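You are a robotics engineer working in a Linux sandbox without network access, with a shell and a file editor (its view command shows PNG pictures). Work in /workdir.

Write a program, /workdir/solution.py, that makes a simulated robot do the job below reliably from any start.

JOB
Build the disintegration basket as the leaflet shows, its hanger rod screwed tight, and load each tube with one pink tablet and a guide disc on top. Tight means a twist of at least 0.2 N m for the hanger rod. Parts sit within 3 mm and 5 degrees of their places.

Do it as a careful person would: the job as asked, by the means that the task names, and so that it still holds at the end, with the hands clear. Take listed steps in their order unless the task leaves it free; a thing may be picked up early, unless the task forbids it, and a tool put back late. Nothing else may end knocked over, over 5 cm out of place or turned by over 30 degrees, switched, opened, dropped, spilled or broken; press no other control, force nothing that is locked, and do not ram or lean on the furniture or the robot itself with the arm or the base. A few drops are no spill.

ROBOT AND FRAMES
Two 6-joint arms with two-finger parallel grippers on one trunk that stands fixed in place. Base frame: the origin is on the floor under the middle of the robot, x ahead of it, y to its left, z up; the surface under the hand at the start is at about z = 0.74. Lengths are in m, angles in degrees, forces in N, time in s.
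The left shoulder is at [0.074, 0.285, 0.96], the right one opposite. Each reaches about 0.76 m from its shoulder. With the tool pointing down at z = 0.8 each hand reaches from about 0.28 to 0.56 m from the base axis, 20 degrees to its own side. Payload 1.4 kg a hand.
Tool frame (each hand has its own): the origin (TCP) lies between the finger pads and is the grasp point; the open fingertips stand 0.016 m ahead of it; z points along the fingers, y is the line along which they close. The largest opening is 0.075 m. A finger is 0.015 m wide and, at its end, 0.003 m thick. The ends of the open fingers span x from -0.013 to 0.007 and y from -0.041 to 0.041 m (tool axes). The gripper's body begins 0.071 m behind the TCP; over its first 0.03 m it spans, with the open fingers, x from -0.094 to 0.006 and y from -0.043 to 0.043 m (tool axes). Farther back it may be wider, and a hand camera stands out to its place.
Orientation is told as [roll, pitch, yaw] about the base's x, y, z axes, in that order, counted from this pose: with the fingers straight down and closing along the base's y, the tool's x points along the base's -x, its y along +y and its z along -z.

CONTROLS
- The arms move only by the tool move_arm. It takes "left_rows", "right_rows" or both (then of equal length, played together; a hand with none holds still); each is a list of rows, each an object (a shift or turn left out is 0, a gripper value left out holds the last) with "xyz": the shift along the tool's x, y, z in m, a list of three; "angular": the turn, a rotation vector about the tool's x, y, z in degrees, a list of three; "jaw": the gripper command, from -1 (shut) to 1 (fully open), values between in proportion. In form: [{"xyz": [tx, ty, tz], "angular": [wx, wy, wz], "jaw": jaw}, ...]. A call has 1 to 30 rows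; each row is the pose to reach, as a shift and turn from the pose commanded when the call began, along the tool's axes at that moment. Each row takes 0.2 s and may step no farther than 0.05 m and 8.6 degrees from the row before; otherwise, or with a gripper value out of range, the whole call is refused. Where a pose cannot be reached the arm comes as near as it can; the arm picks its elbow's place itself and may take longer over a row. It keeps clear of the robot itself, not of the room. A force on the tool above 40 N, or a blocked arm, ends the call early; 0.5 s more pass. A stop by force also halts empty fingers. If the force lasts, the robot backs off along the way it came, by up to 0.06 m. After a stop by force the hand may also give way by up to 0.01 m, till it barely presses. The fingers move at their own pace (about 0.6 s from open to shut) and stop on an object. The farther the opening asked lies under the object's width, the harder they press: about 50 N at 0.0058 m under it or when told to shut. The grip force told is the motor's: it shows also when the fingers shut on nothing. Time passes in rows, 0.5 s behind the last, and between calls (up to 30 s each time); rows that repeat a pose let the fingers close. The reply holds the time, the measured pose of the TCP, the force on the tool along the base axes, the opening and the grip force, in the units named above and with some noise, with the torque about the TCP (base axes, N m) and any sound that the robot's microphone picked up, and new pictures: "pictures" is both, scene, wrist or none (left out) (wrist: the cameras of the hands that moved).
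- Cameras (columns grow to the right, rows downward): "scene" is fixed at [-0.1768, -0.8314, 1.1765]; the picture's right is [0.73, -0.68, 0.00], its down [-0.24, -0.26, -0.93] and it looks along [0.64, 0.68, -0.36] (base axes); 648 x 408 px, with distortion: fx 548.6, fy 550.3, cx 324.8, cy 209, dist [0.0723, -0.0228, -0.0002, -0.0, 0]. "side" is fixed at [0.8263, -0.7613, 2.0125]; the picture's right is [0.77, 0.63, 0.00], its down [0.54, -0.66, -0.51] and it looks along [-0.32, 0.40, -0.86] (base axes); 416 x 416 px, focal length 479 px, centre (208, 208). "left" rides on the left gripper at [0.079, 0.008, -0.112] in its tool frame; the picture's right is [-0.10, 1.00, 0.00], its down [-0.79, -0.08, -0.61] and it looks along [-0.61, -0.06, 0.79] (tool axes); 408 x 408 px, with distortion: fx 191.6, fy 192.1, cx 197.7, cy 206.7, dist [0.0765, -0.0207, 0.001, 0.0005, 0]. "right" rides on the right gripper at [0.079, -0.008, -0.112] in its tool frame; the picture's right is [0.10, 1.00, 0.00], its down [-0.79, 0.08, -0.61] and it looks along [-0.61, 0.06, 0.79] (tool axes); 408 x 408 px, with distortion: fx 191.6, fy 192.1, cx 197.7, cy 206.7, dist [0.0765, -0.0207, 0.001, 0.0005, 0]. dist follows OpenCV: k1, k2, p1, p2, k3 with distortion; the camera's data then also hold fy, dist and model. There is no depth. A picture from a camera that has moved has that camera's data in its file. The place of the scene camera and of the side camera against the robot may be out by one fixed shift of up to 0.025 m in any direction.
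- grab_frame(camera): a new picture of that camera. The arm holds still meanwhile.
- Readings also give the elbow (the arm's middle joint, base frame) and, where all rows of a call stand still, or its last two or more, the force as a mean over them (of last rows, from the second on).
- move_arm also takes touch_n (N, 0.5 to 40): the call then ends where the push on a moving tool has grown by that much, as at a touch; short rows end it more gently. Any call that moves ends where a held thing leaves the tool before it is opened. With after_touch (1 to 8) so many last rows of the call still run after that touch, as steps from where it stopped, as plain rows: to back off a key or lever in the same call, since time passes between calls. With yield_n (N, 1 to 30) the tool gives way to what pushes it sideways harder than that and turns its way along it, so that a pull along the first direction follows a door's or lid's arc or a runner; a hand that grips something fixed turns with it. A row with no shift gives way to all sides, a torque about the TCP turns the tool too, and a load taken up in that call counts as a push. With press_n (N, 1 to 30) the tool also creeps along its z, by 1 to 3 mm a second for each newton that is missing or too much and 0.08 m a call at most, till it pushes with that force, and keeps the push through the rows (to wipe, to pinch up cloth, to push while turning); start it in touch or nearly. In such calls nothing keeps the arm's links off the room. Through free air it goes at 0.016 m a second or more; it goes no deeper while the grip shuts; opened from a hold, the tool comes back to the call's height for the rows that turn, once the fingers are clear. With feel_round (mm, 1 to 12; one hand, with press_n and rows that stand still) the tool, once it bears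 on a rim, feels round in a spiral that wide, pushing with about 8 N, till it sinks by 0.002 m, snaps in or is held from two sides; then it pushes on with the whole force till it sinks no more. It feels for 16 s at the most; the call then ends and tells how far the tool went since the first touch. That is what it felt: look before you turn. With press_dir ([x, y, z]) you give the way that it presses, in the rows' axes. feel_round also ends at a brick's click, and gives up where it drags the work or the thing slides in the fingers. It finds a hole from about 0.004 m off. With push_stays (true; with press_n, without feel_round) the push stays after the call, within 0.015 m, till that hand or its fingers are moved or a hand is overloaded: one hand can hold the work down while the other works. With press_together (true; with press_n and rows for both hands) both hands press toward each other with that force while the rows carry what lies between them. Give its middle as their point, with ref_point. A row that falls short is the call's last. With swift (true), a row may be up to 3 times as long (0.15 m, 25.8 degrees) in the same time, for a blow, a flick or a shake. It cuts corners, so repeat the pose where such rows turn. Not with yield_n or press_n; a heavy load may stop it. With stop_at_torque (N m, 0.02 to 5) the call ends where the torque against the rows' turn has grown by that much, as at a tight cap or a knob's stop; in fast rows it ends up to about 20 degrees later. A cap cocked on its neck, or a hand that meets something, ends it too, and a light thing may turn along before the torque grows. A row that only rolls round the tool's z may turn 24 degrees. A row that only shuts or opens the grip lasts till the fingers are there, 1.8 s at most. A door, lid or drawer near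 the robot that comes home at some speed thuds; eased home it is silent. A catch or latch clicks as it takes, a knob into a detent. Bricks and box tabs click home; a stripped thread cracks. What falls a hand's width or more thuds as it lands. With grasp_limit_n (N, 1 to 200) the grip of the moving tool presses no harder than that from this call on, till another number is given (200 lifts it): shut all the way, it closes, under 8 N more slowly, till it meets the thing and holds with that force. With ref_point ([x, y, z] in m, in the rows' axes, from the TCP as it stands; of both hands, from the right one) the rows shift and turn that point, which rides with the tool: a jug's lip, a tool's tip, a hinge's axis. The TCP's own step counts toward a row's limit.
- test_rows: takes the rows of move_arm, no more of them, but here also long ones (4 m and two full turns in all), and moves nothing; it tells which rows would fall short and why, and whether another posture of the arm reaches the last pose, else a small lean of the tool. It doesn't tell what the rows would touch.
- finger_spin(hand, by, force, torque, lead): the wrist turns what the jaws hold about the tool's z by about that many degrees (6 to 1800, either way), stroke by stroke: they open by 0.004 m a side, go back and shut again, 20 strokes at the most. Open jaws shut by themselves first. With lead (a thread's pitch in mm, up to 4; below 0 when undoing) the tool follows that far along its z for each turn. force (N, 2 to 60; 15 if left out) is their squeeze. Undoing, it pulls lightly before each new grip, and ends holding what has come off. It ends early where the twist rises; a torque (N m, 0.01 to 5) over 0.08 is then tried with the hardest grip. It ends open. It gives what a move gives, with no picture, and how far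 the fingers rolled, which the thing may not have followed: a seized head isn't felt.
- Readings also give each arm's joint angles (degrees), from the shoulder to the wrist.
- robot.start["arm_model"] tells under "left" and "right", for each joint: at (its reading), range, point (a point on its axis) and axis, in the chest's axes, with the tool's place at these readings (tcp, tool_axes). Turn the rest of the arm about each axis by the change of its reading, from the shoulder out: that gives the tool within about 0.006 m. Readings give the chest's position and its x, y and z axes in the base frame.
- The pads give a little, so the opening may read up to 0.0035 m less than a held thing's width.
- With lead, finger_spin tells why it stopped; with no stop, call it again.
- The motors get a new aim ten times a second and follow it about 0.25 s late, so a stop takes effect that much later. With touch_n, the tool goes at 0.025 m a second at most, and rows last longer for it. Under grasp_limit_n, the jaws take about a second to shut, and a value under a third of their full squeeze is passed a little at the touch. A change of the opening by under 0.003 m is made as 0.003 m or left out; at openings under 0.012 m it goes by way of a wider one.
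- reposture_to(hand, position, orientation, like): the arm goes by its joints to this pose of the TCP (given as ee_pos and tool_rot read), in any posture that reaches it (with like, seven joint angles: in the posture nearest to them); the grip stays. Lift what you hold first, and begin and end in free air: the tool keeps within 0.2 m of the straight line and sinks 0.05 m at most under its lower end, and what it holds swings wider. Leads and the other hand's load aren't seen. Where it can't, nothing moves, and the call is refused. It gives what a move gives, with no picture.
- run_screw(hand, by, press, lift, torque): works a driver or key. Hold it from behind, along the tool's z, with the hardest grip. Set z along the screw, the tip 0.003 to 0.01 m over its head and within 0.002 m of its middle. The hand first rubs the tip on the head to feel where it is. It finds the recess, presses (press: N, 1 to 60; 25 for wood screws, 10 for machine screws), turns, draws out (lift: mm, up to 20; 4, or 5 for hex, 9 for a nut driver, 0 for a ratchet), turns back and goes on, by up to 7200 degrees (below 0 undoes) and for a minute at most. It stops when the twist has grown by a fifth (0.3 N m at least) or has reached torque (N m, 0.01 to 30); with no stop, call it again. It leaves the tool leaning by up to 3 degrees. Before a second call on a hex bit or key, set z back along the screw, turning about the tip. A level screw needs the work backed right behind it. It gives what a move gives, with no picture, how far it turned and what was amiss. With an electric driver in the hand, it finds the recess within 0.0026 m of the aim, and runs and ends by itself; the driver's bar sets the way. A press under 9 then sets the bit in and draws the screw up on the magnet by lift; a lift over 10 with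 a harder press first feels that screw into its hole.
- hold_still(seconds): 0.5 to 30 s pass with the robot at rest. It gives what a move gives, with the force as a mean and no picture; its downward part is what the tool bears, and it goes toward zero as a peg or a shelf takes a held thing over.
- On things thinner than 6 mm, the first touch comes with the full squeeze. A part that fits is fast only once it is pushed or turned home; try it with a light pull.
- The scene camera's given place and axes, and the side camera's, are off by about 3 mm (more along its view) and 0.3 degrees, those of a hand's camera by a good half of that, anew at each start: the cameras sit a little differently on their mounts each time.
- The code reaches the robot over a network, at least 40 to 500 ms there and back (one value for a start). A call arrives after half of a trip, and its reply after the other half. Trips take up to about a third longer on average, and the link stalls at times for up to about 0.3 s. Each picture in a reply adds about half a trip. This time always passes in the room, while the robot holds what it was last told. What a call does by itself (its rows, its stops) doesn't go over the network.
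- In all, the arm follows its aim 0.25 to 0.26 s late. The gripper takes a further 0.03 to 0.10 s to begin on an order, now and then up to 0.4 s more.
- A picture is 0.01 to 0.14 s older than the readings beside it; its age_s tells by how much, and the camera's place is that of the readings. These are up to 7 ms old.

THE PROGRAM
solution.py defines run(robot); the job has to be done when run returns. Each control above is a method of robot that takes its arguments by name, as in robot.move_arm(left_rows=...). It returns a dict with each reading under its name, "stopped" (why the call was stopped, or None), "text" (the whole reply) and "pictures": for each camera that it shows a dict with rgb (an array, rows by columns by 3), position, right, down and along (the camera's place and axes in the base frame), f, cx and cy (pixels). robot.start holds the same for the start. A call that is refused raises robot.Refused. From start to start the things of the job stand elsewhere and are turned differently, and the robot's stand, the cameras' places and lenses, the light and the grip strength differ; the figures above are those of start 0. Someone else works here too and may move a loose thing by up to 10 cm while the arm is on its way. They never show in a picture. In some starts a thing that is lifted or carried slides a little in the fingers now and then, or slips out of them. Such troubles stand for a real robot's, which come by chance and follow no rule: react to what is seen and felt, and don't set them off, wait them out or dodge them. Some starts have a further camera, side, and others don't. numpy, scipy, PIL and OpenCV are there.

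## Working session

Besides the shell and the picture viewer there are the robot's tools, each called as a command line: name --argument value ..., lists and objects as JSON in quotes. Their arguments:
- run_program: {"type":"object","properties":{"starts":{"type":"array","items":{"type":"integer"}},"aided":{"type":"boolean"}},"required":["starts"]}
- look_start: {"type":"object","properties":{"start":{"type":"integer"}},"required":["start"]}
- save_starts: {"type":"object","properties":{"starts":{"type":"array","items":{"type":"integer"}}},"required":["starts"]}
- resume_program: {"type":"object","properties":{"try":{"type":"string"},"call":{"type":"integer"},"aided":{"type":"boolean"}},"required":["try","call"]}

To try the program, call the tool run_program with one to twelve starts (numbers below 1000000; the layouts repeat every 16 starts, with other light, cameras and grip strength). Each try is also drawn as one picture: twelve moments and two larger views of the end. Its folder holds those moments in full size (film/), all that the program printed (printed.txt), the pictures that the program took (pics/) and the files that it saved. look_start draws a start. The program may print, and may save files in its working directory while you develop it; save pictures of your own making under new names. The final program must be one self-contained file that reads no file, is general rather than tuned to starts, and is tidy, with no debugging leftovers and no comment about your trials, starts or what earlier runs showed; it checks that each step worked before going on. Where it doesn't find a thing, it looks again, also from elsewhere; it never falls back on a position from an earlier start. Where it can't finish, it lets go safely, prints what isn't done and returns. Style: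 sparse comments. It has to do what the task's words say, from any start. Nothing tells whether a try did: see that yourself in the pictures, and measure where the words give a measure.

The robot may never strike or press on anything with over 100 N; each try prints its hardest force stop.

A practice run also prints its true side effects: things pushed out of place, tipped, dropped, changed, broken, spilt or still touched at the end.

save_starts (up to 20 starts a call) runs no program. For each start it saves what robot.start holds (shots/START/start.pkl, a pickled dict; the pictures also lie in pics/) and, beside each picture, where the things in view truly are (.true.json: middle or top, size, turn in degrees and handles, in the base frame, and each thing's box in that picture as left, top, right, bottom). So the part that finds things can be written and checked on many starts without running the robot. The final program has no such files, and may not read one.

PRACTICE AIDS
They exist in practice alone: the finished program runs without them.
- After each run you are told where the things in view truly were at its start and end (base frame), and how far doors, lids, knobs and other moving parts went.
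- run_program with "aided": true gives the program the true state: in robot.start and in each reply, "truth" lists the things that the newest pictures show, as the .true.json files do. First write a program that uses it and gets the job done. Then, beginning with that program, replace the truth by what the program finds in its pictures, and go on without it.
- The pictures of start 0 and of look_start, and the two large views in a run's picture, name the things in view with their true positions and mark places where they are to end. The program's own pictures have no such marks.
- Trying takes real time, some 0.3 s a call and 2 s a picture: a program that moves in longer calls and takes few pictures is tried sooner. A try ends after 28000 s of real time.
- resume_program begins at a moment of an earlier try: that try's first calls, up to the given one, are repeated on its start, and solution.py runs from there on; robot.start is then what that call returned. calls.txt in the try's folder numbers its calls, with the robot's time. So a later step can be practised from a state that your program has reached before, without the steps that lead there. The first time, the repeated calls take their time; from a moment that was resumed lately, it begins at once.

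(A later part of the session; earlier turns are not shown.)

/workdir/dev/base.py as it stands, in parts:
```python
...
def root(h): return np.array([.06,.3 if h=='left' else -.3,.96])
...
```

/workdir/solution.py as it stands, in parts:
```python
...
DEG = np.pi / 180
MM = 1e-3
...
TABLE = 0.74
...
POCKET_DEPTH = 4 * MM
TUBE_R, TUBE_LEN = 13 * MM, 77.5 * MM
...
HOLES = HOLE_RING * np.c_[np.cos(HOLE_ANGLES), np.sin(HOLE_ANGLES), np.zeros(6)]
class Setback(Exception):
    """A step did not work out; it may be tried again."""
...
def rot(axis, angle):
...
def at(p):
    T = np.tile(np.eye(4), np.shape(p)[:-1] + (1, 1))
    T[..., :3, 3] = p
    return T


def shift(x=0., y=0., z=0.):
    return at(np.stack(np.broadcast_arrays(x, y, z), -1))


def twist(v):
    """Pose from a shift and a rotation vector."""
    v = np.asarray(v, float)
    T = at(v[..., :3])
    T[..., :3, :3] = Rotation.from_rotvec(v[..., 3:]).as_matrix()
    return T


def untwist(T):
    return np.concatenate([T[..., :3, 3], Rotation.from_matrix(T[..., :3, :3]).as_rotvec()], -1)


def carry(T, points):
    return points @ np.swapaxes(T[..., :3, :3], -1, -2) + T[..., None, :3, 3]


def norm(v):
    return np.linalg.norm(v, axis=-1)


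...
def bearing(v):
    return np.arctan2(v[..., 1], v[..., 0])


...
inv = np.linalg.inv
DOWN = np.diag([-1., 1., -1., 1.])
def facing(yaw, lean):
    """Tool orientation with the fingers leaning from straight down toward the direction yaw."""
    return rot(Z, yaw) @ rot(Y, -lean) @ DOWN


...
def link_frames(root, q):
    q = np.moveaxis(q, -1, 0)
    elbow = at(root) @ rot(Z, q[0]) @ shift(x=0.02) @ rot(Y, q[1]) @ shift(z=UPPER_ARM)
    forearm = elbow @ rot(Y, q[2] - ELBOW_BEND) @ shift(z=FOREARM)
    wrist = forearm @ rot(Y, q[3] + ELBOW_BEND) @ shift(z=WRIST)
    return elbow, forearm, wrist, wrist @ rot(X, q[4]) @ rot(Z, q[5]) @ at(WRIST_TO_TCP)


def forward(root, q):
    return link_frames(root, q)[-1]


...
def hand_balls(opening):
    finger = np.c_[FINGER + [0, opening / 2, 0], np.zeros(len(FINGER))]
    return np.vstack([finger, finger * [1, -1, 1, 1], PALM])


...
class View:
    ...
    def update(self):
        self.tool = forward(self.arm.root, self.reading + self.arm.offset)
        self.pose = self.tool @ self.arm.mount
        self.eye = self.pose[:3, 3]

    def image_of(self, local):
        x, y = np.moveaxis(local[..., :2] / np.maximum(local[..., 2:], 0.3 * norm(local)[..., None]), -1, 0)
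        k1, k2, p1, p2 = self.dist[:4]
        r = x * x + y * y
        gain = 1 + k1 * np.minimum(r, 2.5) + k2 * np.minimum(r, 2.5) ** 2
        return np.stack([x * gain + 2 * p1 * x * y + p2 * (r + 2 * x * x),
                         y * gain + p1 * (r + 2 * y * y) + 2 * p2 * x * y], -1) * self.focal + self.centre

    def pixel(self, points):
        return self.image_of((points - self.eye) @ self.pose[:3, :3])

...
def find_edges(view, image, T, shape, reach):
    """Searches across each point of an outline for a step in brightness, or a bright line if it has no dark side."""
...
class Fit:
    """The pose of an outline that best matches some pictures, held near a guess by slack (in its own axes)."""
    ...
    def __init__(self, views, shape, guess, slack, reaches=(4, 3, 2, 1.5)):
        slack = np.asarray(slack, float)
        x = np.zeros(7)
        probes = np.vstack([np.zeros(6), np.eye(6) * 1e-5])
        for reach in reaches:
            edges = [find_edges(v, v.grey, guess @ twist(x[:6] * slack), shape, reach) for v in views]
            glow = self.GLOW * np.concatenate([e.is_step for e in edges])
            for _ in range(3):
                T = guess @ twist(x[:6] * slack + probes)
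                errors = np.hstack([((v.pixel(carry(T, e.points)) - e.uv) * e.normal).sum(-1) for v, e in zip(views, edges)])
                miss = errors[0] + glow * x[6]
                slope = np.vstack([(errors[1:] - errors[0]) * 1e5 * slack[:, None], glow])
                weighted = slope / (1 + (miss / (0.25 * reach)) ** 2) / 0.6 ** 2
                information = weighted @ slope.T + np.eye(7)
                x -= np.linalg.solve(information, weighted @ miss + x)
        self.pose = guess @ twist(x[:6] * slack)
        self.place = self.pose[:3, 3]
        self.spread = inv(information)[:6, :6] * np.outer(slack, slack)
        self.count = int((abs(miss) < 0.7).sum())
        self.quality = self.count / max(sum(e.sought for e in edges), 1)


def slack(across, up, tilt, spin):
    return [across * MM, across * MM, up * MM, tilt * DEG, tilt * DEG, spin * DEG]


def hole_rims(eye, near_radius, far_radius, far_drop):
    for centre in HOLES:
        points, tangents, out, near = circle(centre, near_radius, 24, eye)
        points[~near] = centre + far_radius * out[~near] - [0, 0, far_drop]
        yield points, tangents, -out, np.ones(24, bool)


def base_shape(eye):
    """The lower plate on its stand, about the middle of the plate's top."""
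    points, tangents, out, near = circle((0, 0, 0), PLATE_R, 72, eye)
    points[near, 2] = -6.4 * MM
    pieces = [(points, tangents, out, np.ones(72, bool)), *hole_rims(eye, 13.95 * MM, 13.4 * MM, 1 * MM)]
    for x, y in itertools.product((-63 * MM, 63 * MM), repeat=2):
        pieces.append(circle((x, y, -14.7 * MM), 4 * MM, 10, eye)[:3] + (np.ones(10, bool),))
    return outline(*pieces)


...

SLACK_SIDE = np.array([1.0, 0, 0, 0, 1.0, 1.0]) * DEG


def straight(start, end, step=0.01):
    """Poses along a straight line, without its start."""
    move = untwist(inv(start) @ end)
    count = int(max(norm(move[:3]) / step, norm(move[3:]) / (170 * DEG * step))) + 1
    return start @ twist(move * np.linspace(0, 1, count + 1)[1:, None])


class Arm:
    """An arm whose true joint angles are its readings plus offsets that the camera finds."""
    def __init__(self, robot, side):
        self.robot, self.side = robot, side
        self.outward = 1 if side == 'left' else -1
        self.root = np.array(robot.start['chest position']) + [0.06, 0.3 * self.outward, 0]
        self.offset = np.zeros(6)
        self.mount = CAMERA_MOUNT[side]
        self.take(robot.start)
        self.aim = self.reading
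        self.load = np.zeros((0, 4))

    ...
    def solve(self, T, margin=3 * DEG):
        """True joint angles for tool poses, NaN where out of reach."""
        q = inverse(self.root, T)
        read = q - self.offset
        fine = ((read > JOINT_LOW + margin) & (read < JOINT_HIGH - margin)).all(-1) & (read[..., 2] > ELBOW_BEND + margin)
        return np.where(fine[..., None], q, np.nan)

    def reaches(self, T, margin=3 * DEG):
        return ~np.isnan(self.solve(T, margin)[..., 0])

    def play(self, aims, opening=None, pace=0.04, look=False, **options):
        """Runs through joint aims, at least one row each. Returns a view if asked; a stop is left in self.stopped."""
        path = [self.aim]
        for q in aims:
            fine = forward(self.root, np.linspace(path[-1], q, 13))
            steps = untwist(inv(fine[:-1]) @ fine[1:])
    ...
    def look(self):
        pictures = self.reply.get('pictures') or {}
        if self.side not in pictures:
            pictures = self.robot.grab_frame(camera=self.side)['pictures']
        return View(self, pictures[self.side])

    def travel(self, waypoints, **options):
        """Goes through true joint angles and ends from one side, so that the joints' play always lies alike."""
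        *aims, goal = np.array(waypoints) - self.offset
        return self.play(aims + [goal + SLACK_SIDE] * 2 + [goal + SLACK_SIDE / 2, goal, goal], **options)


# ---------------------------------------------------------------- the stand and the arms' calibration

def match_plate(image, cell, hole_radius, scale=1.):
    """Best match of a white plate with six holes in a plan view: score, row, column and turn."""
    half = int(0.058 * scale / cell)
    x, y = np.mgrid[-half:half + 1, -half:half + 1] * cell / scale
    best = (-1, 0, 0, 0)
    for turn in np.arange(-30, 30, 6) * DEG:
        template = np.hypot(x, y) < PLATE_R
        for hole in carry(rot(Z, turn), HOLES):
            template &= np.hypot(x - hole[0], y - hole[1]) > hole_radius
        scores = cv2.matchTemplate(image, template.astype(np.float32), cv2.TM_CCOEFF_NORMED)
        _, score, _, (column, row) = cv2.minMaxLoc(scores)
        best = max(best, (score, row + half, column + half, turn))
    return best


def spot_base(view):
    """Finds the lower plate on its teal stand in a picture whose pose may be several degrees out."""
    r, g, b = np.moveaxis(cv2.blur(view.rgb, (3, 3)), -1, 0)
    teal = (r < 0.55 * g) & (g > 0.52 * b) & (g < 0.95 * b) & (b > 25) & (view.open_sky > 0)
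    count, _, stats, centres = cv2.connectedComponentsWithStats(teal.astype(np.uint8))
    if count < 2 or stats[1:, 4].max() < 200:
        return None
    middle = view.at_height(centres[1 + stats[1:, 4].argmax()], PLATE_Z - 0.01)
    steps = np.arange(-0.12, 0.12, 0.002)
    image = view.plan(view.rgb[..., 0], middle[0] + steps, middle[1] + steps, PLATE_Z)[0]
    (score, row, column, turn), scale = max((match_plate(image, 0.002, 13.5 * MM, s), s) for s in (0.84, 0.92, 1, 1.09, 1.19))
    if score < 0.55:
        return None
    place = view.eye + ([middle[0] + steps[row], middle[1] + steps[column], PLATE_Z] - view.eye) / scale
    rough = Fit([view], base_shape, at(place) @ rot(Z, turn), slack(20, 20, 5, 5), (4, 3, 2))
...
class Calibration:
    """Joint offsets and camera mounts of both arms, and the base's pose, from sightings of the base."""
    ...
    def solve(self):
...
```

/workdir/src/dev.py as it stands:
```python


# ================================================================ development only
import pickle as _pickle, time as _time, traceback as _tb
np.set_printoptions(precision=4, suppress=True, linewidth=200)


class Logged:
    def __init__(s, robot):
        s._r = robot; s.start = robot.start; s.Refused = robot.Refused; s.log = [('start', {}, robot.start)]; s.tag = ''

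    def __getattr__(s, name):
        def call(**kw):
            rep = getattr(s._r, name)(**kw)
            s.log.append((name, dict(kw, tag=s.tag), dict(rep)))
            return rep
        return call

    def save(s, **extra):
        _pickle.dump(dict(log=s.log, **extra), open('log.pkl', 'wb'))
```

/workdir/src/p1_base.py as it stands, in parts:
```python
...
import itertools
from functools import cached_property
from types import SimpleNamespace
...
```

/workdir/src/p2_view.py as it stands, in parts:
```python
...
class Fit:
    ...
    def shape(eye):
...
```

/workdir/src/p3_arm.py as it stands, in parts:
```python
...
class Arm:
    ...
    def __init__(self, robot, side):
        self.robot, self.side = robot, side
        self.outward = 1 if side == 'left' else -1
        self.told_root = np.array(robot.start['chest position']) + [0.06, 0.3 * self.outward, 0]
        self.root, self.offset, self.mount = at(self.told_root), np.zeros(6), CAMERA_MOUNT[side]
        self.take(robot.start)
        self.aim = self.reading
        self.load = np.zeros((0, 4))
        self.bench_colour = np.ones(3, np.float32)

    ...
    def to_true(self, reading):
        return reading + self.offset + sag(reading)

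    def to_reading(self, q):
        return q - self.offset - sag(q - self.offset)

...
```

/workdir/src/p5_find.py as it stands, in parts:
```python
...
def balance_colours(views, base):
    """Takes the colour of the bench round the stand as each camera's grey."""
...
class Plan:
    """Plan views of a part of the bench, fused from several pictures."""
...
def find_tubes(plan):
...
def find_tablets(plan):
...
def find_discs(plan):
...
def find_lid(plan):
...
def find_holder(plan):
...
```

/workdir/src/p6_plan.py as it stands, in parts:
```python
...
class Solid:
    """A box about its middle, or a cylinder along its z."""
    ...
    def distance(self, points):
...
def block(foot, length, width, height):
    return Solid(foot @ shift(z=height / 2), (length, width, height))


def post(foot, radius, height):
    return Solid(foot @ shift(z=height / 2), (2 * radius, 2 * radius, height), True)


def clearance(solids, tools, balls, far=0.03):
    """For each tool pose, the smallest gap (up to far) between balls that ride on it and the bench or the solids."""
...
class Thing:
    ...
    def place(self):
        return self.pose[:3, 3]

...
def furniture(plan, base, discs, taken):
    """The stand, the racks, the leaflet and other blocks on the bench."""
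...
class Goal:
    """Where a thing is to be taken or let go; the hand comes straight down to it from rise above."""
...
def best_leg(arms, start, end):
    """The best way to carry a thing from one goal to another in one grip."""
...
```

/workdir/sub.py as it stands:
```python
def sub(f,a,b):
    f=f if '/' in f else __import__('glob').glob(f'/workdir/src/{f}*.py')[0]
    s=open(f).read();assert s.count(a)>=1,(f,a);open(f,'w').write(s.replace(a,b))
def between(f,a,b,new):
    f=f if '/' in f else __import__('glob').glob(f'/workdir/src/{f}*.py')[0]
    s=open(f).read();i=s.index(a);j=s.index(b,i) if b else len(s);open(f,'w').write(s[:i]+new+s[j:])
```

```bash
cd /workdir && cat > build.py <<'E'
import sys,glob,re
parts=sorted(glob.glob('src/p[0-9]*.py'))
final=sys.argv[1]=='final'
extra=[] if final else ['src/dev.py']+['src/'+a+'.py' for a in sys.argv[1:]]
s=''.join(open(f).read() for f in parts+extra)
if final: s=''.join(l for l in s.splitlines(True) if not l.rstrip().endswith('#D'))
open('solution.py','w').write(s)
compile(s,'solution.py','exec')
E
cat > e.py <<'E'
from sub import *
# Fit: slack may be a matrix
between('p2','        slack = np.asarray(slack, float)','        self.count =','''        slack = np.diag(slack) if np.ndim(slack) == 1 else slack
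        x = np.zeros(7)
        probes = np.vstack([np.zeros(6), np.eye(6) * 1e-5])
        for reach in reaches:
            T = guess @ twist(slack @ x[:6])
            edges = [find_edges(view, channel, T, *lines, reach) for view in views
                     for channel, lines in shape(carry(inv(T), view.eye[None])[0]).items()]
            glow = self.GLOW * np.concatenate([e.is_step for e in edges])
            for _ in range(3):
                T = guess @ twist(slack @ x[:6] + probes)
                errors = np.hstack([((e.view.pixel(carry(T, e.points)) - e.uv) * e.normal).sum(-1) for e in edges])
                miss = errors[0] + glow * x[6]
                slope = np.vstack([slack.T @ (errors[1:] - errors[0]) * 1e5, glow])
                weighted = slope / (1 + (miss / (0.25 * reach)) ** 2) / 0.6 ** 2
                information = weighted @ slope.T + np.eye(7)
                x -= np.linalg.solve(information, weighted @ miss + x)
        self.pose = guess @ twist(slack @ x[:6])
        self.place = self.pose[:3, 3]
        self.spread = slack @ inv(information)[:6, :6] @ slack.T
        self.edges, self.miss = edges, miss  #D
''')
sub('p2','''def hole_rims(eye, near_radius, far_radius, far_drop):
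    for centre in HOLES:''','''def slack_about(frame, amounts):
    """Slack along and about the axes of a frame that is given in the fitted thing's own."""
    return untwist(frame @ twist(np.diag(amounts) * 1e-3) @ inv(frame)).T * 1e3


def hole_rims(eye, near_radius, far_radius, far_drop, holes=HOLES):
    for centre in holes:''')
sub('p2','def base_shape(eye):','def base_shape(eye, open_holes=HOLES):')
sub('p2','13.4 * MM, 1 * MM)]','13.4 * MM, 1 * MM, open_holes)]')
sub('p3','''SLACK_SIDE = np.array([1.0, 0, 0, 0, 1.0, 1.0]) * DEG
''','''RUN_UP = np.array([0.8, 0, 0, 0, 0.8, 0.8]) * DEG
FRICTION_LAG = np.array([0, 0.42, 0.34, 0.25, 0, 0]) * DEG
''')
sub('p3','''        self.aim = self.reading
        self.load''','''        self.aim, self.heading, self.lead = self.reading, np.zeros(6), np.zeros(6)
        self.load''')
between('p3','    def travel',None,'''    def travel(self, waypoints, **options):
        """Goes through true joint angles. The joints that bear no weight end from one side, so that their play lies alike."""
        *aims, goal = self.to_reading(np.array(waypoints))
        self.heading = np.clip((goal - (aims or [self.reading])[-1]) / (2 * DEG), -1, 1)
        view = self.play(aims + [goal + RUN_UP] * 2 + [goal + RUN_UP / 2, goal, goal], **options)
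        self.lead = self.aim - self.reading
        return view

    def creep(self, tool, touching=False, pace=0.012, **options):
        """Goes straight to a near pose, with each joint's aim ahead by as much as friction and load hold it back."""
        start = self.aim - self.lead
        path = self.to_reading(self.solve(straight(self.pose(self.to_true(start)), tool), 0))
        if np.isnan(path).any():
            raise Setback('out of reach')
        move = path[-1] - start
        heading = np.where(abs(move) > 0.03 * DEG, np.sign(move), self.heading)
        self.lead, self.heading = self.lead + FRICTION_LAG * (heading - self.heading), heading
        aims = list(path + self.lead)
        run_up = RUN_UP * (move > 0.02 * DEG)
        if run_up.any() and not touching:
            aims += [aims[-1] + run_up] * 2 + [aims[-1] + run_up / 2, aims[-1]]
        view = self.play(aims + aims[-1:], pace=pace, **options)
        if not touching:
            self.lead = self.aim - self.reading
        print('   creep', 'T' if touching else '', (self.tool - tool)[:3, 3] * 1e3, (self.reading - path[-1]) / DEG, move / DEG, self.stopped or '')  #D
        return view

    def settle(self, tool, within=0.4 * MM, look=False):
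        for _ in range(4):
            if norm(untwist(inv(tool) @ self.tool) * [1, 1, 1, 0.05, 0.05, 0.05]) < within:
                break
            self.creep(tool)
        return self.look() if look else None

    def jaws(self, opening, rows=3, **options):
        self.play([self.aim] * rows, opening, **options)
''')
sub('p3','''        pictures = self.reply.get('pictures') or {}
        if self.side not in pictures:
            pictures = self.robot.grab_frame(camera=self.side)['pictures']
''','''        pictures = self.reply.get('pictures') or {}
        if self.side not in pictures:
            pictures = self.robot.grab_frame(camera=self.side)['pictures']
''')
sub('p3','''        self.bench_colour = np.ones''','''        self.bench_colour = np.ones''')
sub('p3','''    def reaches(self, T, margin=3 * DEG):
        return ~np.isnan(self.solve(T, margin)[..., 0])
''','''    def reaches(self, T, margin=3 * DEG):
        return ~np.isnan(self.solve(T, margin)[..., 0])

    def station(self, swing, radius, height, lean):
        """The joint angles that hold the hand at this radius from the arm's root, swung inward by so many degrees."""
        foot = at(self.root[:3, 3] * [1, 1, 0]) @ rot(Z, -self.outward * swing * DEG)
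        return self.solve(foot @ shift(radius, 0, height) @ facing(0, lean * DEG))
''')
E
python e.py
cat > src/p7_job.py <<'E'


# ---------------------------------------------------------------- the workplace

PARK = (-10, 0.2, 1.0, 0)
SURVEY = [(-15, 0.26, 0.98, 0), (12, 0.26, 0.98, 0), (42, 0.26, 0.98, 0),
          (45, 0.44, 0.98, 15), (28, 0.44, 0.98, 15), (10, 0.44, 0.98, 15), (-10, 0.44, 0.98, 15)]
FOREARM_BALLS = np.array([[0, 0, -z, 0.04] for z in (0, 0.05, 0.1)])


class Workplace:
    """The arms, and what they have seen of the bench."""

    def __init__(self, robot):
        self.robot = robot
        self.arms = [Arm(robot, side) for side in ('left', 'right')]
        self.active = None
        self.base = None
        self.fixed, self.loose, self.fitted = [], [], []

    def solids(self, but=None):
        return self.fixed + [solid for thing in self.loose + self.fitted if thing is not but for solid in thing.solids]

    def room(self, arm, joints, solids, opening):
        frames = [arm.root @ frame for frame in link_frames(joints)]
        riding = np.vstack([hand_balls(opening), arm.load])
        return np.minimum(clearance(solids, frames[3], riding), clearance(solids, frames[1], FOREARM_BALLS))

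    def go(self, arm, goal, opening=None, **options):
        """Takes the arm to these joint angles by the shortest of a few ways that is clear."""
        if np.isnan(goal).any():
            raise Setback('out of reach')
        if self.active not in (None, arm):
            self.park()
        self.active = arm
        other = self.arms[arm is self.arms[0]]
        solids = self.solids() + [TRUNK, post(at(other.tool[:3, 3] - [0.02, 0, 0.03]), 0.11, 0.4)]
        width = max(arm.opening, opening or 0)

        def raised(q):
            above = arm.solve(shift(z=np.array([0.03, 0.06, 0.1])) @ arm.pose(q))
            back = [[q - [0, angle, 0, 0, 0, 0]] for angle in (0.1, 0.2, 0.35, 0.55)]
            return [[]] + [[p] for p in above if not np.isnan(p).any()] + back

        ways = [np.array([arm.joints] + up + down + [goal]) for up in raised(arm.joints) for down in raised(goal)]
        best = None
        for way in sorted(ways, key=lambda way: norm(np.diff(forward(way)[:, :3, 3], axis=0)).sum() + 0.02 * len(way)):
            joints = np.vstack([np.linspace(a, b, int(abs(a - b).max() / 0.025) + 2) for a, b in zip(way, way[1:])])
            gap = self.room(arm, joints, solids, width)
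            gone = np.r_[0, np.cumsum(norm(np.diff(forward(joints)[:, :3, 3], axis=0)))]
            wanted = np.minimum(0.025, np.minimum(gap[0] + 0.2 * gone, gap[-1] + 0.2 * (gone[-1] - gone)) - 0.002)
            shortfall = (wanted - gap).max()
            if best is None or shortfall < best[0]:
                best = shortfall, way
            if shortfall <= 0:
                break
        print('  go', arm.side, len(best[1]), round(best[0], 4), arm.pose(goal)[:3, 3], goal / DEG)  #D
        if best[0] > 0.015:
            raise Setback('no clear way')
        view = arm.travel(best[1][1:], opening=opening, **options)
        if arm.stopped:
            raise Setback(f'the {arm.side} arm was stopped: {arm.stopped}')
        return view

    def park(self):
        arm, self.active = self.active, None
        self.go(arm, arm.station(*PARK))
        self.active = None

    def survey(self):
        views = []
        for arm in self.arms:
            views += [self.go(arm, arm.station(*station), 0, look=True) for station in SURVEY]
        return views

    def calibration_poses(self, arm, view, base, count=6):
        """Postures of wide variety, well above the bench, from which the camera sees the base."""
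        random = np.random.default_rng(0)
        places = base[:3, 3] + random.uniform([-0.25, -0.2, 0.14], [0.03, 0.2, 0.3], (40000, 3))
        yaw, lean, roll = random.uniform([-2.5, -1, -0.6], [2.5, 0.6, 0.6], (40000, 3)).T
        tools = at(places) @ rot(Z, yaw) @ rot(Y, lean) @ rot(X, roll) @ DOWN
        q = arm.solve(tools, 6 * DEG)
        seen = carry(inv(tools @ arm.mount), base[None, :3, 3])[:, 0]
        uv = view.image_of(seen) - view.centre
        good = (abs(q[:, 0]) < 1.2) & (norm(seen) < 0.34) & (abs(uv - [0, -105]) < [120, 45]).all(1)
        q, tools = q[good], tools[good]
        behind = block(base @ shift(x=0.28), 0.4, 2, 1)
        q = q[clearance([block(base, 2, 2, 0.12), behind, TRUNK], tools, hand_balls(0)[::3]) > 0.01]
        chosen = [arm.joints]
        for _ in range(count if len(q) else 0):
            chosen.append(q[norm((q[:, None] - chosen) * [3, 2, 2, 1, 1, 0.6]).min(1).argmax()])
        return sorted(chosen[1:], key=lambda q: q[5])

    def calibrate(self, views):
        """Finds the base and the errors of the arms. Returns the views with those taken on the way."""
        calibration = Calibration(self.arms)

        def add(view):
            fit = spot_base(view)
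            if fit:
                calibration.add(view, fit)
            return view

        for view in views:
            add(view)
        if not calibration.sightings:
            raise Setback('the lower plate was not found')
        calibration.solve()
        base = calibration.base
        self.fixed = [block(base @ shift(z=-0.02), 0.6, 1.4, 0.13), block(base @ shift(x=0.34), 0.3, 0.7, 0.22)]
        for arm in self.arms[::-1]:
            own = next(view for view in views if view.arm is arm)
            views += [add(self.go(arm, q, look=True)) for q in self.calibration_poses(arm, own, base)]
        calibration.solve()
        print('calibration', len(calibration.sightings), norm(calibration.misses).round(1), calibration.x[:3], [a.offset / DEG for a in self.arms])  #D
        self.calibration = calibration  #D
        self.base = calibration.base
        for view in views:
            view.update()
        balance_colours(views, self.base)
        return views

    def on_support(self, pose, kind, reach=0.008):
        """The pose moved up or down, if it is not far, until the thing rests on the bench or the furniture."""
        drops = np.arange(-reach, reach, 0.25 * MM)
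        free = clearance(self.fixed, shift(z=drops) @ pose, kind.balls * [0.7, 0.7, 1, 1] if abs(pose[2, 2]) > 0.9 else kind.balls) > 0
        return shift(z=drops[free.argmax()]) @ pose if free.any() and not free[0] else pose

    def take_stock(self, views):
        plan = Plan(views, self.base, -0.27, 0.36, 0.64)
        tubes, discs, lids = find_tubes(plan), find_discs(plan), find_lid(plan)
        holders = [fit for fit in find_holder(plan) if norm((fit.place - self.base[:3, 3])[:2]) < 0.45]
        tubes, discs, lid, holder = tubes[:6], discs[:6], lids[0], holders[0]
        taken = [fit.place for fit in tubes + discs + [lid, holder]]
        self.fixed = furniture(plan, self.base, [fit.place for fit in discs], taken) + [Solid(holder.pose, HOLDER)]
        tablets = [fit for fit in find_tablets(plan) if min(solid.distance(fit.place) for solid in self.fixed) > -0.002][:6]
        self.loose = [Thing(kind, self.on_support(fit.pose, kind))
                      for kind, fits in ((TUBE, tubes), (LID, [lid]), (TABLET, tablets), (DISC, discs)) for fit in fits]
        self.loose.append(Thing(ROD, at([*holder.place[:2], TABLE + 0.004 + ROD_LEN])))
        for name, fits in (('tubes', tubes), ('discs', discs), ('lid', lids), ('holder', holders), ('tablets', tablets)):  #D
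            print(name, [(round(f.quality, 2), *(f.place * 1e3).round().astype(int).tolist()) for f in fits])  #D
E
cat > src/x_1.py <<'E'


def dump(w, name='state.pkl'):
    robot = w.robot
    for o in [w] + w.arms: o.robot = None
    st = dict(arms=[{k: v for k, v in vars(a).items() if k != 'reply'} for a in w.arms], base=w.base, active=w.active and w.active.side,
              fixed=[vars(s) for s in w.fixed], loose=[(t.kind.name, t.pose) for t in w.loose], fitted=[(t.kind.name, t.pose) for t in w.fitted])
    _pickle.dump(st, open(name, 'wb'))
    for o in [w] + w.arms: o.robot = robot


def run(robot):
    robot = Logged(robot)
    w = Workplace(robot)
    try:
        for arm in w.arms:
            arm.travel([arm.station(*PARK)], opening=0)
        views = w.calibrate(w.survey())
        w.take_stock(views)
        dump(w)
        for k in (4, 5):
            end = Goal(TUBE, w.base @ at(HOLES[k]) @ shift(z=TUBE_LEN / 2 - POCKET_DEPTH), w.solids(), .09, .006)
            legs = [(best_leg(w.arms, Goal(TUBE, t.pose, w.solids(t), TUBE.lift, .01), end), t) for t in w.loose if t.kind is TUBE]
            leg, t = min(legs, key=lambda l: l[0].cost); arm = leg.arm
            robot.tag = 'hover'
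            v = w.go(arm, arm.solve(shift(z=TUBE.lift) @ leg.pick), .036, look=True)
            f = Fit([v], tube_shape, t.pose, slack(4, 1, .5, .01), (5, 3, 2, 1.5))
            print('seen', f.quality, (f.place - t.place) * 1e3)
            tool = at(f.place - t.place) @ leg.pick; t.pose = f.pose
            arm.creep(shift(z=.02) @ tool); arm.creep(shift(z=.008) @ tool); arm.creep(tool); robot.tag = 'at'; v2 = arm.settle(tool, look=True)
            f = Fit([v, v2], tube_shape, t.pose, slack(4, 2, .5, .01)); print('seen2', f.quality, (f.place - t.place) * 1e3); t.pose = f.pose
            arm.jaws(0, 6, grasp_limit_n=25); print('width', arm.opening, arm.reply[arm.side + '_finger_force'])
            hold = inv(arm.tool) @ t.pose; w.loose.remove(t)
            arm.creep(shift(z=.035) @ tool)
            arm.load = np.pad(carry(hold, TUBE.balls[:, :3]), ((0, 0), (0, 1)))
            pose = leg.place @ inv(leg.pick) @ at(tool[:3, 3] - leg.pick[:3, 3]) @ leg.pick @ inv(leg.pick) @ t.pose
            spin = bearing((leg.place @ hold)[:3, 0]); G = end.pose @ rot(Z, spin - bearing(end.pose[:3, 0]))
            robot.tag = 'gate'
            v = w.go(arm, arm.solve(shift(z=.09) @ G @ inv(hold)), look=True)
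            for h in (.016, .009, None):
                fb = Fit([v], lambda e: base_shape(e, HOLES[[j for j in range(6) if not (k == 5 and j == 4)]]), w.base, slack(2, 2, .5, .5))
                fh = Fit([v], tube_shape, v.tool @ hold, slack_about(inv(hold) @ shift(z=.009), np.r_[np.array([2, .7, 2]) * MM, np.array([1, 5, 1]) * DEG]))
                new = inv(v.tool) @ fh.pose
                print('base', fb.quality, untwist(inv(w.base) @ fb.pose) * 1e3, 'hold', fh.quality, untwist(inv(hold) @ new) * 1e3, np.sqrt(np.diag(fh.spread)) * 1e3)
                goal = fb.pose @ inv(w.base) @ G @ inv(new)
                if h:
                    arm.creep(shift(z=h + .012) @ goal) if h > .01 else 0
                    arm.creep(shift(z=h) @ goal); robot.tag = 'low'; v = arm.settle(shift(z=h) @ goal, look=True)
            arm.settle(shift(z=.008) @ goal, .3 * MM)
            for h in (.004, 0, -.003):
                arm.creep(shift(z=h) @ goal, touching=True); print(arm.reply[arm.side + '_wrist_force'])
            robot.tag = 'in'; arm.look()
            arm.creep(at((arm.tool - goal)[:3, 3]) @ goal, touching=True)
            arm.jaws(.032, 4); arm.load = np.zeros((0, 4)); robot.tag = 'out'
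            arm.creep(shift(z=.035) @ goal, look=True)
            w.fitted.append(Thing(TUBE, G))
    except Exception:
        _tb.print_exc(file=__import__('sys').stdout)
    robot.save()
E
python build.py x_1 && echo ok
```

```text
ok
```

run_program --starts '[33]'

```text
start 33: the program ran to its end; ended at 62 s after 21 calls; force stops 0; side effects: none; picture: runs/009_start33/film.png
truly, at the start (base frame, m): basket tube middle [0.637, 0.297, 0.779], turned 123.0 degrees; pink test tablet middle [0.325, 0.004, 0.743], turned 130.0 degrees; guide disc middle [0.389, -0.171, 0.759], turned -77.0 degrees; basket tube middle [0.428, 0.116, 0.779], turned 140.0 degrees; pink test tablet middle [0.528, -0.242, 0.743], turned 159.0 degrees; guide disc middle [0.399, -0.216, 0.759], turned -77.0 degrees; basket tube middle [0.596, -0.061, 0.779], turned 158.0 degrees; pink test tablet middle [0.503, -0.126, 0.743], turned 41.0 degrees; guide disc middle [0.41, -0.261, 0.759], turned -77.0 degrees; basket tube middle [0.52, 0.389, 0.779], turned 62.0 degrees; pink test tablet middle [0.373, -0.252, 0.749], turned -6.0 degrees; guide disc middle [0.42, -0.306, 0.759], turned -77.0 degrees; basket tube middle [0.276, 0.033, 0.779], turned -45.0 degrees; pink test tablet middle [0.266, -0.331, 0.743], turned -142.0 degrees; guide disc middle [0.43, -0.351, 0.759], turned -77.0 degrees; basket tube middle [0.5, 0.103, 0.779], turned -65.0 degrees
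truly, at the end (base frame, m): basket tube middle [0.637, 0.297, 0.779], turned 123.0 degrees; pink test tablet middle [0.325, 0.004, 0.743], turned 130.0 degrees; guide disc middle [0.389, -0.171, 0.759], turned -77.0 degrees; basket tube middle [0.428, 0.116, 0.779], turned 140.0 degrees; pink test tablet middle [0.528, -0.242, 0.743], turned 159.0 degrees; guide disc middle [0.399, -0.216, 0.759], turned -77.0 degrees; basket tube middle [0.596, -0.061, 0.779], turned 158.0 degrees; pink test tablet middle [0.503, -0.126, 0.743], turned 41.0 degrees; guide disc middle [0.41, -0.261, 0.759], turned -77.0 degrees; basket tube middle [0.52, 0.389, 0.779], turned 62.0 degrees; guide disc middle [0.42, -0.306, 0.759], turned -77.0 degrees; basket tube middle [0.276, 0.033, 0.779], turned -45.0 degrees; guide disc middle [0.43, -0.351, 0.759], turned -77.0 degrees; basket tube middle [0.5, 0.103, 0.779], turned -65.0 degrees; guide disc middle [0.44, -0.395, 0.759], turned -77.0 degrees; top plate middle [0.316, 0.172, 0.753], turned 160.0 degrees
  go left 2 -0.005 [0.311  0.3672 0.98  ] [15.      6.8976 97.2143 75.8881 -0.     -0.    ]
  go left 2 -0.005 [0.3142 0.2458 0.98  ] [-12.       6.8976  97.2143  75.8881  -0.       0.    ]
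  go left 2 -0.0021 [0.2531 0.1259 0.98  ] [-42.       6.8976  97.2143  75.8881  -0.      -0.    ]
  go left 2 -0.0028 [ 0.371  -0.0112  0.98  ] [-45.      35.3084  57.417   72.2746   0.       0.    ]
  go left 2 -0.005 [0.4484 0.0933 0.98  ] [-28.      35.3084  57.417   72.2746  -0.      -0.    ]
  go left 2 -0.005 [0.4932 0.2235 0.98  ] [-10.      35.3084  57.417   72.2746   0.      -0.    ]
  go left 2 -0.005 [0.4932 0.3763 0.98  ] [10.     35.3084 57.417  72.2746 -0.     -0.    ]
  go left 2 -0.005 [0.2569 0.3346 1.    ] [ 10.      -6.0142 105.6847  80.3295  -0.       0.    ]
  go right 2 -0.005 [ 0.311  -0.3674  0.98  ] [-15.       6.8976  97.2143  75.8881  -0.       0.    ]
  go right 2 -0.005 [ 0.3142 -0.246   0.98  ] [12.      6.8976 97.2143 75.8881 -0.     -0.    ]
  go right 2 -0.0021 [ 0.2531 -0.1261  0.98  ] [42.      6.8976 97.2143 75.8881 -0.      0.    ]
  go right 2 -0.0021 [0.371 0.011 0.98 ] [45.     35.3084 57.417  72.2746 -0.     -0.    ]
  go right 2 -0.005 [ 0.4484 -0.0935  0.98  ] [28.     35.3084 57.417  72.2746  0.      0.    ]
  go right 2 -0.005 [ 0.4932 -0.2237  0.98  ] [10.     35.3084 57.417  72.2746 -0.      0.    ]
  go right 2 -0.005 [ 0.4932 -0.3765  0.98  ] [-10.      35.3084  57.417   72.2746   0.       0.    ]
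  go right 2 -0.005 [ 0.374  -0.0941  0.9374] [ 35.3293  18.0246  92.8252  60.9989  -9.0408 -81.0604]
  go right 2 -0.005 [0.4066 0.0071 0.9354] [ 33.318   54.4465  37.266   82.3716 -26.6402 -16.7306]
  go right 2 0.0105 [ 0.3395 -0.1201  0.9291] [ 39.0273 -19.3219 153.9273 -15.5276   9.8925 -14.7596]
  go right 3 0.0189 [0.3416 0.1349 0.9267] [67.9198 49.3253 53.6801 62.04   50.5919 68.2484]
Traceback (most recent call last):
  File "solution.py", line 1265, in run
    views = w.calibrate(w.survey())
  File "solution.py", line 1199, in calibrate
    views += [add(self.go(arm, q, look=True)) for q in self.calibration_poses(arm, own, base)]
                  ~~~~~~~^^^^^^^^^^^^^^^^^^^
  File "solution.py", line 1145, in go
    raise Setback('no clear way')
<run_path>.Setback: no clear way
```

```bash
cd /workdir && cat > e.py <<'E'
from sub import *
sub('p7','PARK = (-10,','PARK = (-30,')
sub('p7','''            views += [add(self.go(arm, q, look=True)) for q in self.calibration_poses(arm, own, base)]
''','''            for q in self.calibration_poses(arm, own, base):
                with suppress(Setback):
                    views.append(add(self.go(arm, q, look=True)))
''')
sub('p1','from functools','from contextlib import suppress\nfrom functools')
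sub('p7','''        other = self.arms[arm is self.arms[0]]
        solids = self.solids() + [TRUNK, post(at(other.tool[:3, 3] - [0.02, 0, 0.03]), 0.11, 0.4)]
''','''        solids = self.solids() + [TRUNK, self.other_hand(arm)]
''')
sub('p7','''    def room(''','''    def other_hand(self, arm):
        return post(at(self.arms[arm is self.arms[0]].tool[:3, 3] - [0, 0, 0.03]), 0.11, 0.4)

    def room(''')
sub('p7','behind, TRUNK], tools','behind, TRUNK, self.other_hand(arm)], tools')
sub('src/dev.py','''

class Logged''','''_print = print


def print(*a, **k):
    if 'file' in k: return _print(*a, **k)
    with open('dbg.txt', 'a') as f: _print(*a, file=f, **k)


class Logged''')
sub('src/dev.py','''            rep = getattr''','''            if name != 'grab_frame' and 0: print('#', len(s.log), name)
            rep = getattr''')
E
python e.py; sed -i '/and 0: print/d' src/dev.py; sed -i 's/np.set_printoptions(precision=4/np.set_printoptions(precision=2/' src/dev.py; sed -i 's/arm.pose(goal)\[:3, 3\], goal \/ DEG)/(arm.pose(goal)[:3, 3] * 1e3).round(), (goal \/ DEG).round())/' src/p7_job.py; python build.py x_1; wc -l solution.py
```

```text
1317 solution.py
```

run_program --starts '[33]' --aided true

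```text
start 33: the program ran to its end; ended at 262 s after 102 calls; force stops 0; side effects: none; picture: runs/010_start33/film.png
truly, at the start (base frame, m): basket tube middle [0.637, 0.297, 0.779], turned 123.0 degrees; pink test tablet middle [0.325, 0.004, 0.743], turned 130.0 degrees; guide disc middle [0.389, -0.171, 0.759], turned -77.0 degrees; basket tube middle [0.428, 0.116, 0.779], turned 140.0 degrees; pink test tablet middle [0.528, -0.242, 0.743], turned 159.0 degrees; guide disc middle [0.399, -0.216, 0.759], turned -77.0 degrees; basket tube middle [0.596, -0.061, 0.779], turned 158.0 degrees; pink test tablet middle [0.503, -0.126, 0.743], turned 41.0 degrees; guide disc middle [0.41, -0.261, 0.759], turned -77.0 degrees; basket tube middle [0.52, 0.389, 0.779], turned 62.0 degrees; pink test tablet middle [0.373, -0.252, 0.749], turned -6.0 degrees; guide disc middle [0.42, -0.306, 0.759], turned -77.0 degrees; basket tube middle [0.276, 0.033, 0.779], turned -45.0 degrees; pink test tablet middle [0.266, -0.331, 0.743], turned -142.0 degrees; guide disc middle [0.43, -0.351, 0.759], turned -77.0 degrees; basket tube middle [0.5, 0.103, 0.779], turned -65.0 degrees
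truly, at the end (base frame, m): basket tube middle [0.637, 0.297, 0.779], turned 123.0 degrees; pink test tablet middle [0.325, 0.004, 0.743], turned 130.0 degrees; guide disc middle [0.389, -0.171, 0.759], turned -77.0 degrees; basket tube middle [0.477, 0.005, 0.799], turned 89.0 degrees; pink test tablet middle [0.528, -0.242, 0.743], turned 159.0 degrees; guide disc middle [0.399, -0.216, 0.759], turned -77.0 degrees; basket tube middle [0.596, -0.061, 0.779], turned 158.0 degrees; pink test tablet middle [0.503, -0.126, 0.743], turned 41.0 degrees; guide disc middle [0.41, -0.261, 0.759], turned -77.0 degrees; basket tube middle [0.52, 0.389, 0.779], turned 62.0 degrees; pink test tablet middle [0.373, -0.252, 0.749], turned -6.0 degrees; guide disc middle [0.42, -0.306, 0.759], turned -77.0 degrees; basket tube middle [0.477, -0.026, 0.799], turned -75.0 degrees; pink test tablet middle [0.266, -0.331, 0.743], turned -142.0 degrees; guide disc middle [0.43, -0.351, 0.759], turned -77.0 degrees; basket tube middle [0.5, 0.103, 0.779], turned -65.0 degrees
```

```bash
cd /workdir && sed -n '/^calibration/,$p' runs/010_start33/dbg.txt
```

```text
calibration 18 [1.5 1.8 1.2 1.1 1.2 1.4 1.  1.5 1.9 1.8 1.7 1.1 1.  2.3 2.2 0.8 1.6 2. ] [ 0.44 -0.01 -0.  ] [array([ 0.46, -0.24,  0.18,  3.02,  1.13,  0.32]), array([-0.07,  0.15, -0.16,  0.52, -0.2 ,  2.15])]
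tubes [(np.float64(0.71), 631, 297, 778), (np.float64(0.64), 589, -62, 778), (np.float64(0.6), 515, 389, 778), (np.float64(0.49), 268, 33, 778), (np.float64(0.45), 494, 102, 778), (np.float64(0.43), 421, 115, 778)]
discs [(np.float64(0.97), 401, -262, 757), (np.float64(0.96), 391, -217, 757), (np.float64(0.95), 381, -171, 757), (np.float64(0.95), 411, -307, 757), (np.float64(0.94), 421, -352, 756), (np.float64(0.84), 431, -396, 757)]
lid [(np.float64(0.84), 309, 172, 748), (np.float64(0.23), 449, -11, 749)]
holder [(np.float64(0.8), 602, -217, 759), (np.float64(0.29), 800, -252, 760), (np.float64(0.22), 399, -58, 759), (np.float64(0.21), 172, 77, 758), (np.float64(0.21), 174, -116, 760)]
tablets [(np.float64(0.98), 520, -242, 742), (np.float64(0.96), 334, -319, 748), (np.float64(0.94), 364, -252, 749), (np.float64(0.93), 257, -331, 743), (np.float64(0.9), 496, -127, 742), (np.float64(0.76), 317, 5, 742)]
  go left 2 -0.005 [ 240.  400. 1000.] [ 30.  -5. 105.  81.   0.   0.]
  go right 2 -0.002 [266.  29. 848.] [ 57.  14. 125.   6.  -2.  -3.]
seen 0.65625 [ 0.65  1.44 -1.26]
   creep  [ 0.03 -0.64  0.51] [-0.23 -0.28  0.4  -0.39 -0.42 -0.01] [-0.23  2.66  1.63 -4.25 -0.46 -0.18] 
   creep  [-0.41  0.03 -0.91] [ 0.21  0.1   0.14 -0.27  0.39  0.09] [ 0.25  2.1   0.59 -2.43  0.43  0.02] 
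   creep  [0.1  0.16 0.05] [ 0.04  0.1  -0.28  0.38  0.12  0.1 ] [-0.2   1.18  0.44 -1.61 -0.38 -0.08] 
seen2 0.6827956989247311 [-0.21 -0.33  0.42]
width 0.0248 21.1
   creep  [1.07 0.29 1.82] [-0.28 -0.17 -0.17  0.16 -0.45 -0.21] [-0.09 -5.31 -2.7   7.84 -0.15 -0.14] 
  go right 2 -0.002 [465. -28. 922.] [34. 29. 86. 31.  2.  4.]
base 0.9570552147239264 [-0.55 -0.12  0.54 -0.14 -0.1   0.19] hold 0.5694444444444444 [ 0.1   0.84  0.11 -3.65  2.72 -0.09] [ 0.41  0.64  0.4   7.88  7.92 17.45]
   creep  [-1.47  0.51 -2.29] [ 0.03  0.25  0.    0.13 -0.35 -0.03] [  0.03   3.84   8.84 -12.87  -0.18   0.01] 
   creep  [ 0.54 -0.65  0.04] [-0.1   0.01 -0.03  0.    0.    0.02] [-0.02  0.84  1.22 -2.44  0.35  0.04] 
   creep  [-1.56  2.23 -0.18] [ 0.33  0.    0.04 -0.05  0.08  0.13] [ 0.1  -0.01  0.03 -0.   -0.   -0.02] 
   creep  [ 1.93 -0.43  2.14] [-0.16  0.07 -0.65  0.57  0.02  0.05] [-0.33 -0.   -0.04  0.05 -0.08 -0.13] 
   creep  [-1.76 -0.76 -0.96] [ 0.12 -0.33  0.84 -0.62  0.2  -0.13] [ 0.16 -0.07  0.65 -0.57 -0.02 -0.05] 
   creep  [1.53 0.36 1.53] [-0.1   0.08 -0.47  0.28 -0.09  0.02] [-0.12  0.33 -0.84  0.62 -0.2   0.13] 
base 0.9349593495934959 [-0.45 -0.17  0.1   0.81  1.71  0.01] hold 0.5522388059701493 [-0.3   0.26  0.44  2.18  0.56 -0.12] [ 0.4   0.63  0.37  8.6   7.63 17.45]
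   creep  [-1.08 -0.34 -2.01] [ 0.04  0.04  0.41 -0.36  0.02  0.1 ] [ 0.04  1.11  0.29 -0.88  0.01 -0.02] 
   creep  [-0.19 -0.71  1.22] [-0.15 -0.12 -0.18  0.48 -0.29 -0.06] [-0.04 -0.04 -0.41  0.36 -0.02 -0.1 ] 
   creep  [-0.08 -0.54 -2.43] [ 0.11  0.23  0.2  -0.34  0.45 -0.01] [ 0.15  0.12  0.18 -0.48  0.29  0.06] 
   creep  [1.01 0.69 2.08] [-0.09 -0.1  -0.27  0.14 -0.3  -0.1 ] [-0.11 -0.23 -0.2   0.34 -0.45  0.01] 
   creep  [-0.67 -0.63 -1.82] [ 0.14  0.01  0.45 -0.46  0.54  0.26] [ 0.09  0.1   0.27 -0.14  0.3   0.1 ] 
base 0.8861788617886179 [-0.56 -0.37 -0.1   0.74  1.69  0.38] hold 0.6571428571428571 [ 0.05  0.59 -0.01 -3.87  4.71 -0.05] [ 0.36  0.63  0.37  6.94  6.24 17.45]
   creep  [1.12 0.66 0.35] [-0.07  0.21 -0.44  0.22 -0.25 -0.2 ] [-0.1  -0.35  0.49 -0.56 -0.47 -0.28] 
   creep  [-0.17  0.58  1.76] [ 0.05 -0.25  0.06 -0.01  0.01  0.14] [ 0.07 -0.21  0.44 -0.22  0.25  0.2 ] 
   creep  [1.53 1.37 1.84] [ 0.03  0.1  -0.55  0.25  0.05  0.21] [-0.05  0.25 -0.06  0.01 -0.01 -0.14] 
   creep  [-1.58 -1.35 -1.71] [-0.07 -0.05  0.4  -0.06 -0.21 -0.28] [-0.03 -0.1   0.55 -0.25 -0.05 -0.21] 
   creep T [2.82 1.75 2.89] [-0.08 -0.1  -0.2  -0.5  -0.22 -0.06] [ 0.08  0.46 -0.05 -0.7   0.22  0.28] 
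[-0.4, 0.5, 0.8]
   creep T [0.23 0.31 0.3 ] [-0.05 -0.18  0.41 -0.63 -0.21 -0.03] [ 0.    0.42  0.33 -0.75  0.    0.  ] 
[0.2, -0.2, 1.1]
   creep T [0.12 0.89 1.89] [ 0.   -0.3   0.21 -0.31 -0.24 -0.06] [ 0.    0.32  0.24 -0.56  0.    0.  ] 
[-0.1, 0.1, 1.6]
   creep T [1.3  0.62 2.7 ] [-0.1  -0.23 -0.13 -0.05 -0.24 -0.07] [ 0.09 -0.09 -0.35  0.44  0.05  0.07] 
   creep  [0.4  0.57 1.89] [-0.04 -0.22  0.03 -0.13 -0.21 -0.02] [-0.12 -3.52 -3.3   6.84 -0.07 -0.1 ] 
  go right 2 -0.002 [ 227. -400. 1000.] [-30.  -6. 106.  80.   0.   0.]
  go left 2 -0.0014 [417. 118. 848.] [-27.  14. 124.   7.   2.   2.]
seen 0.5444444444444444 [ 0.4  -0.53 -1.58]
   creep  [ 0.7  -0.86  0.67] [-0.08  0.08 -0.28  0.16 -0.05 -0.02] [-0.23  2.61  1.45 -3.93 -0.22 -0.07] 
   creep  [-0.61  0.93 -0.44] [ 0.02 -0.07  0.2  -0.06 -0.18 -0.16] [ 0.07  1.7   1.3  -2.98  0.04 -0.  ] 
   creep  [ 0.65 -0.98  0.71] [-0.04 -0.09  0.15 -0.47  0.18  0.25] [-0.04  1.32  0.41 -1.81  0.17  0.15] 
   creep  [ 1.11 -0.87  1.12] [-0.04  0.1  -0.53  0.52 -0.08 -0.29] [ 0.04  0.09 -0.15  0.47 -0.18 -0.25] 
   creep  [-0.6   1.28 -0.18] [ 0.15 -0.17  0.33 -0.18  0.2   0.56] [ 0.04 -0.1   0.53 -0.52  0.08  0.29] 
   creep  [ 1.21 -1.13 -0.27] [-0.1   0.39 -0.6   0.39 -0.16 -0.26] [-0.15  0.17 -0.33  0.18 -0.2  -0.56] 
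   creep  [-1.59  1.08  0.18] [ 0.1  -0.44  0.71 -0.49  0.14 -0.03] [ 0.1  -0.39  0.6  -0.39  0.16  0.26] 
seen2 0.5388888888888889 [ 0.39 -0.28  0.01]
width 0.0251 21.5
   creep  [0.25 0.28 0.89] [-0.09  0.02 -0.39  0.61 -0.28  0.23] [-0.04 -4.64 -3.8   8.69 -0.11  0.08] 
  go left 2 -0.0011 [468.  12. 924.] [-30.  35.  73.  47.  26.  44.]
base 0.92 [ 0.18 -0.21  0.43  0.32  2.74 -3.81] hold 0.6164383561643836 [ 0.33 -0.24 -0.34  7.79 -0.42 -0.31] [ 0.57  0.39  0.33  6.54  6.88 17.43]
   creep  [-0.7   0.49 -2.04] [ 0.06  0.04  0.42 -0.38  0.16 -0.11] [  0.19   3.53   8.41 -11.4    0.83   0.08] 
   creep  [-0.1   0.51 -0.74] [ 0.02  0.2  -0.25  0.38 -0.03  0.3 ] [-0.08  0.8   1.02 -1.91 -0.17  0.09] 
   creep  [ 0.43 -0.62  2.8 ] [ 0.   -0.38  0.13 -0.22  0.07 -0.26] [-0.02 -0.2   0.25 -0.38  0.03 -0.3 ] 
   creep  [ 0.32 -0.49  0.9 ] [-0.03  0.1  -0.4   0.37  0.01  0.13] [-0.    0.38 -0.13  0.22 -0.07  0.26] 
   creep  [-0.5   1.11 -2.  ] [ 0.09 -0.12  0.71 -0.69 -0.02 -0.25] [ 0.03 -0.1   0.4  -0.37 -0.01 -0.13] 
   creep  [ 0.72 -0.59  1.82] [-0.03  0.2  -0.84  0.82 -0.03  0.11] [-0.09  0.12 -0.71  0.69  0.02  0.25] 
base 0.9051724137931034 [ 0.46 -0.19  0.22 -1.27  5.43 -3.45] hold 0.6142857142857143 [-0.5  -0.22 -0.1   5.   -1.12 -0.76] [ 0.58  0.39  0.33  6.1   7.45 17.44]
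   creep  [-0.67  0.21 -0.27] [-0.04 -0.07  0.16  0.01 -0.03  0.21] [ 0.01  0.65  1.18 -1.97 -0.01 -0.17] 
   creep  [ 2.14 -1.23  1.43] [ 0.13  0.18 -0.48 -0.12  0.33 -0.39] [ 0.04  0.07 -0.16 -0.01  0.03 -0.21] 
   creep  [-3.81  2.91 -2.88] [ 0.01 -0.23  0.86  0.19 -0.09  0.43] [-0.13 -0.18  0.48  0.12 -0.33  0.39] 
   creep  [ 2.98 -2.79  2.59] [-0.1   0.06 -0.5  -0.39 -0.01 -0.04] [-0.01  0.23 -0.86 -0.19  0.09 -0.43] 
   creep  [-3.03  3.3  -2.63] [ 0.07  0.01  0.3   0.71 -0.21  0.17] [ 0.1  -0.06  0.5   0.39  0.01  0.04] 
base 0.8620689655172413 [ 0.27 -0.07  0.49 -1.71  4.64 -2.43] hold 0.5068493150684932 [ 1.54 -0.96 -1.11 10.55  5.37 -0.31] [ 0.6   0.41  0.36  6.82  7.43 17.43]
   creep  [ 0.11 -1.8  -0.18] [-0.07 -0.04  0.31 -0.79  0.22 -0.57] [ 0.29 -0.66  0.94 -1.52  0.74 -0.03] 
   creep  [ 3.67 -0.35  2.39] [ 0.08  0.1  -0.65  0.07 -0.25  0.22] [ 0.07  0.04 -0.31  0.79 -0.22  0.57] 
   creep  [-2.8  -0.68 -1.49] [-0.15 -0.04  0.4  -0.07  0.27 -0.01] [-0.08 -0.1   0.65 -0.07  0.25 -0.22] 
   creep  [2.95 0.94 1.47] [ 0.16  0.11 -0.53  0.24 -0.28  0.19] [ 0.15  0.04 -0.4   0.07 -0.27  0.01] 
   creep T [-0.1  -0.86 -0.26] [-0.09 -0.12  0.37 -0.59 -0.02 -0.18] [-0.17  0.22  0.95 -0.98  0.28 -0.2 ] 
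[0.0, 0.7, 0.0]
   creep T [-0.07 -2.12  1.67] [-0.18 -0.28  0.24 -0.55  0.04 -0.29] [-0.    0.34  0.4  -0.74 -0.   -0.  ] 
[-1.0, 0.7, -0.6]
   creep T [-0.08 -1.77 -0.19] [-0.14 -0.01  0.18 -0.54  0.09 -0.23] [-0.    0.26  0.29 -0.55 -0.   -0.  ] 
[0.4, -0.4, 0.4]
   creep T [-0.56 -1.95  0.13] [-0.18 -0.18  0.44 -0.75  0.11 -0.24] [-0.2   0.17 -0.23 -0.03 -0.08 -0.2 ] 
   creep  [-0.32 -1.6   2.22] [-0.16 -0.21 -0.09 -0.01  0.02 -0.21] [ 0.24 -3.01 -4.07  7.21  0.1   0.25] 
```

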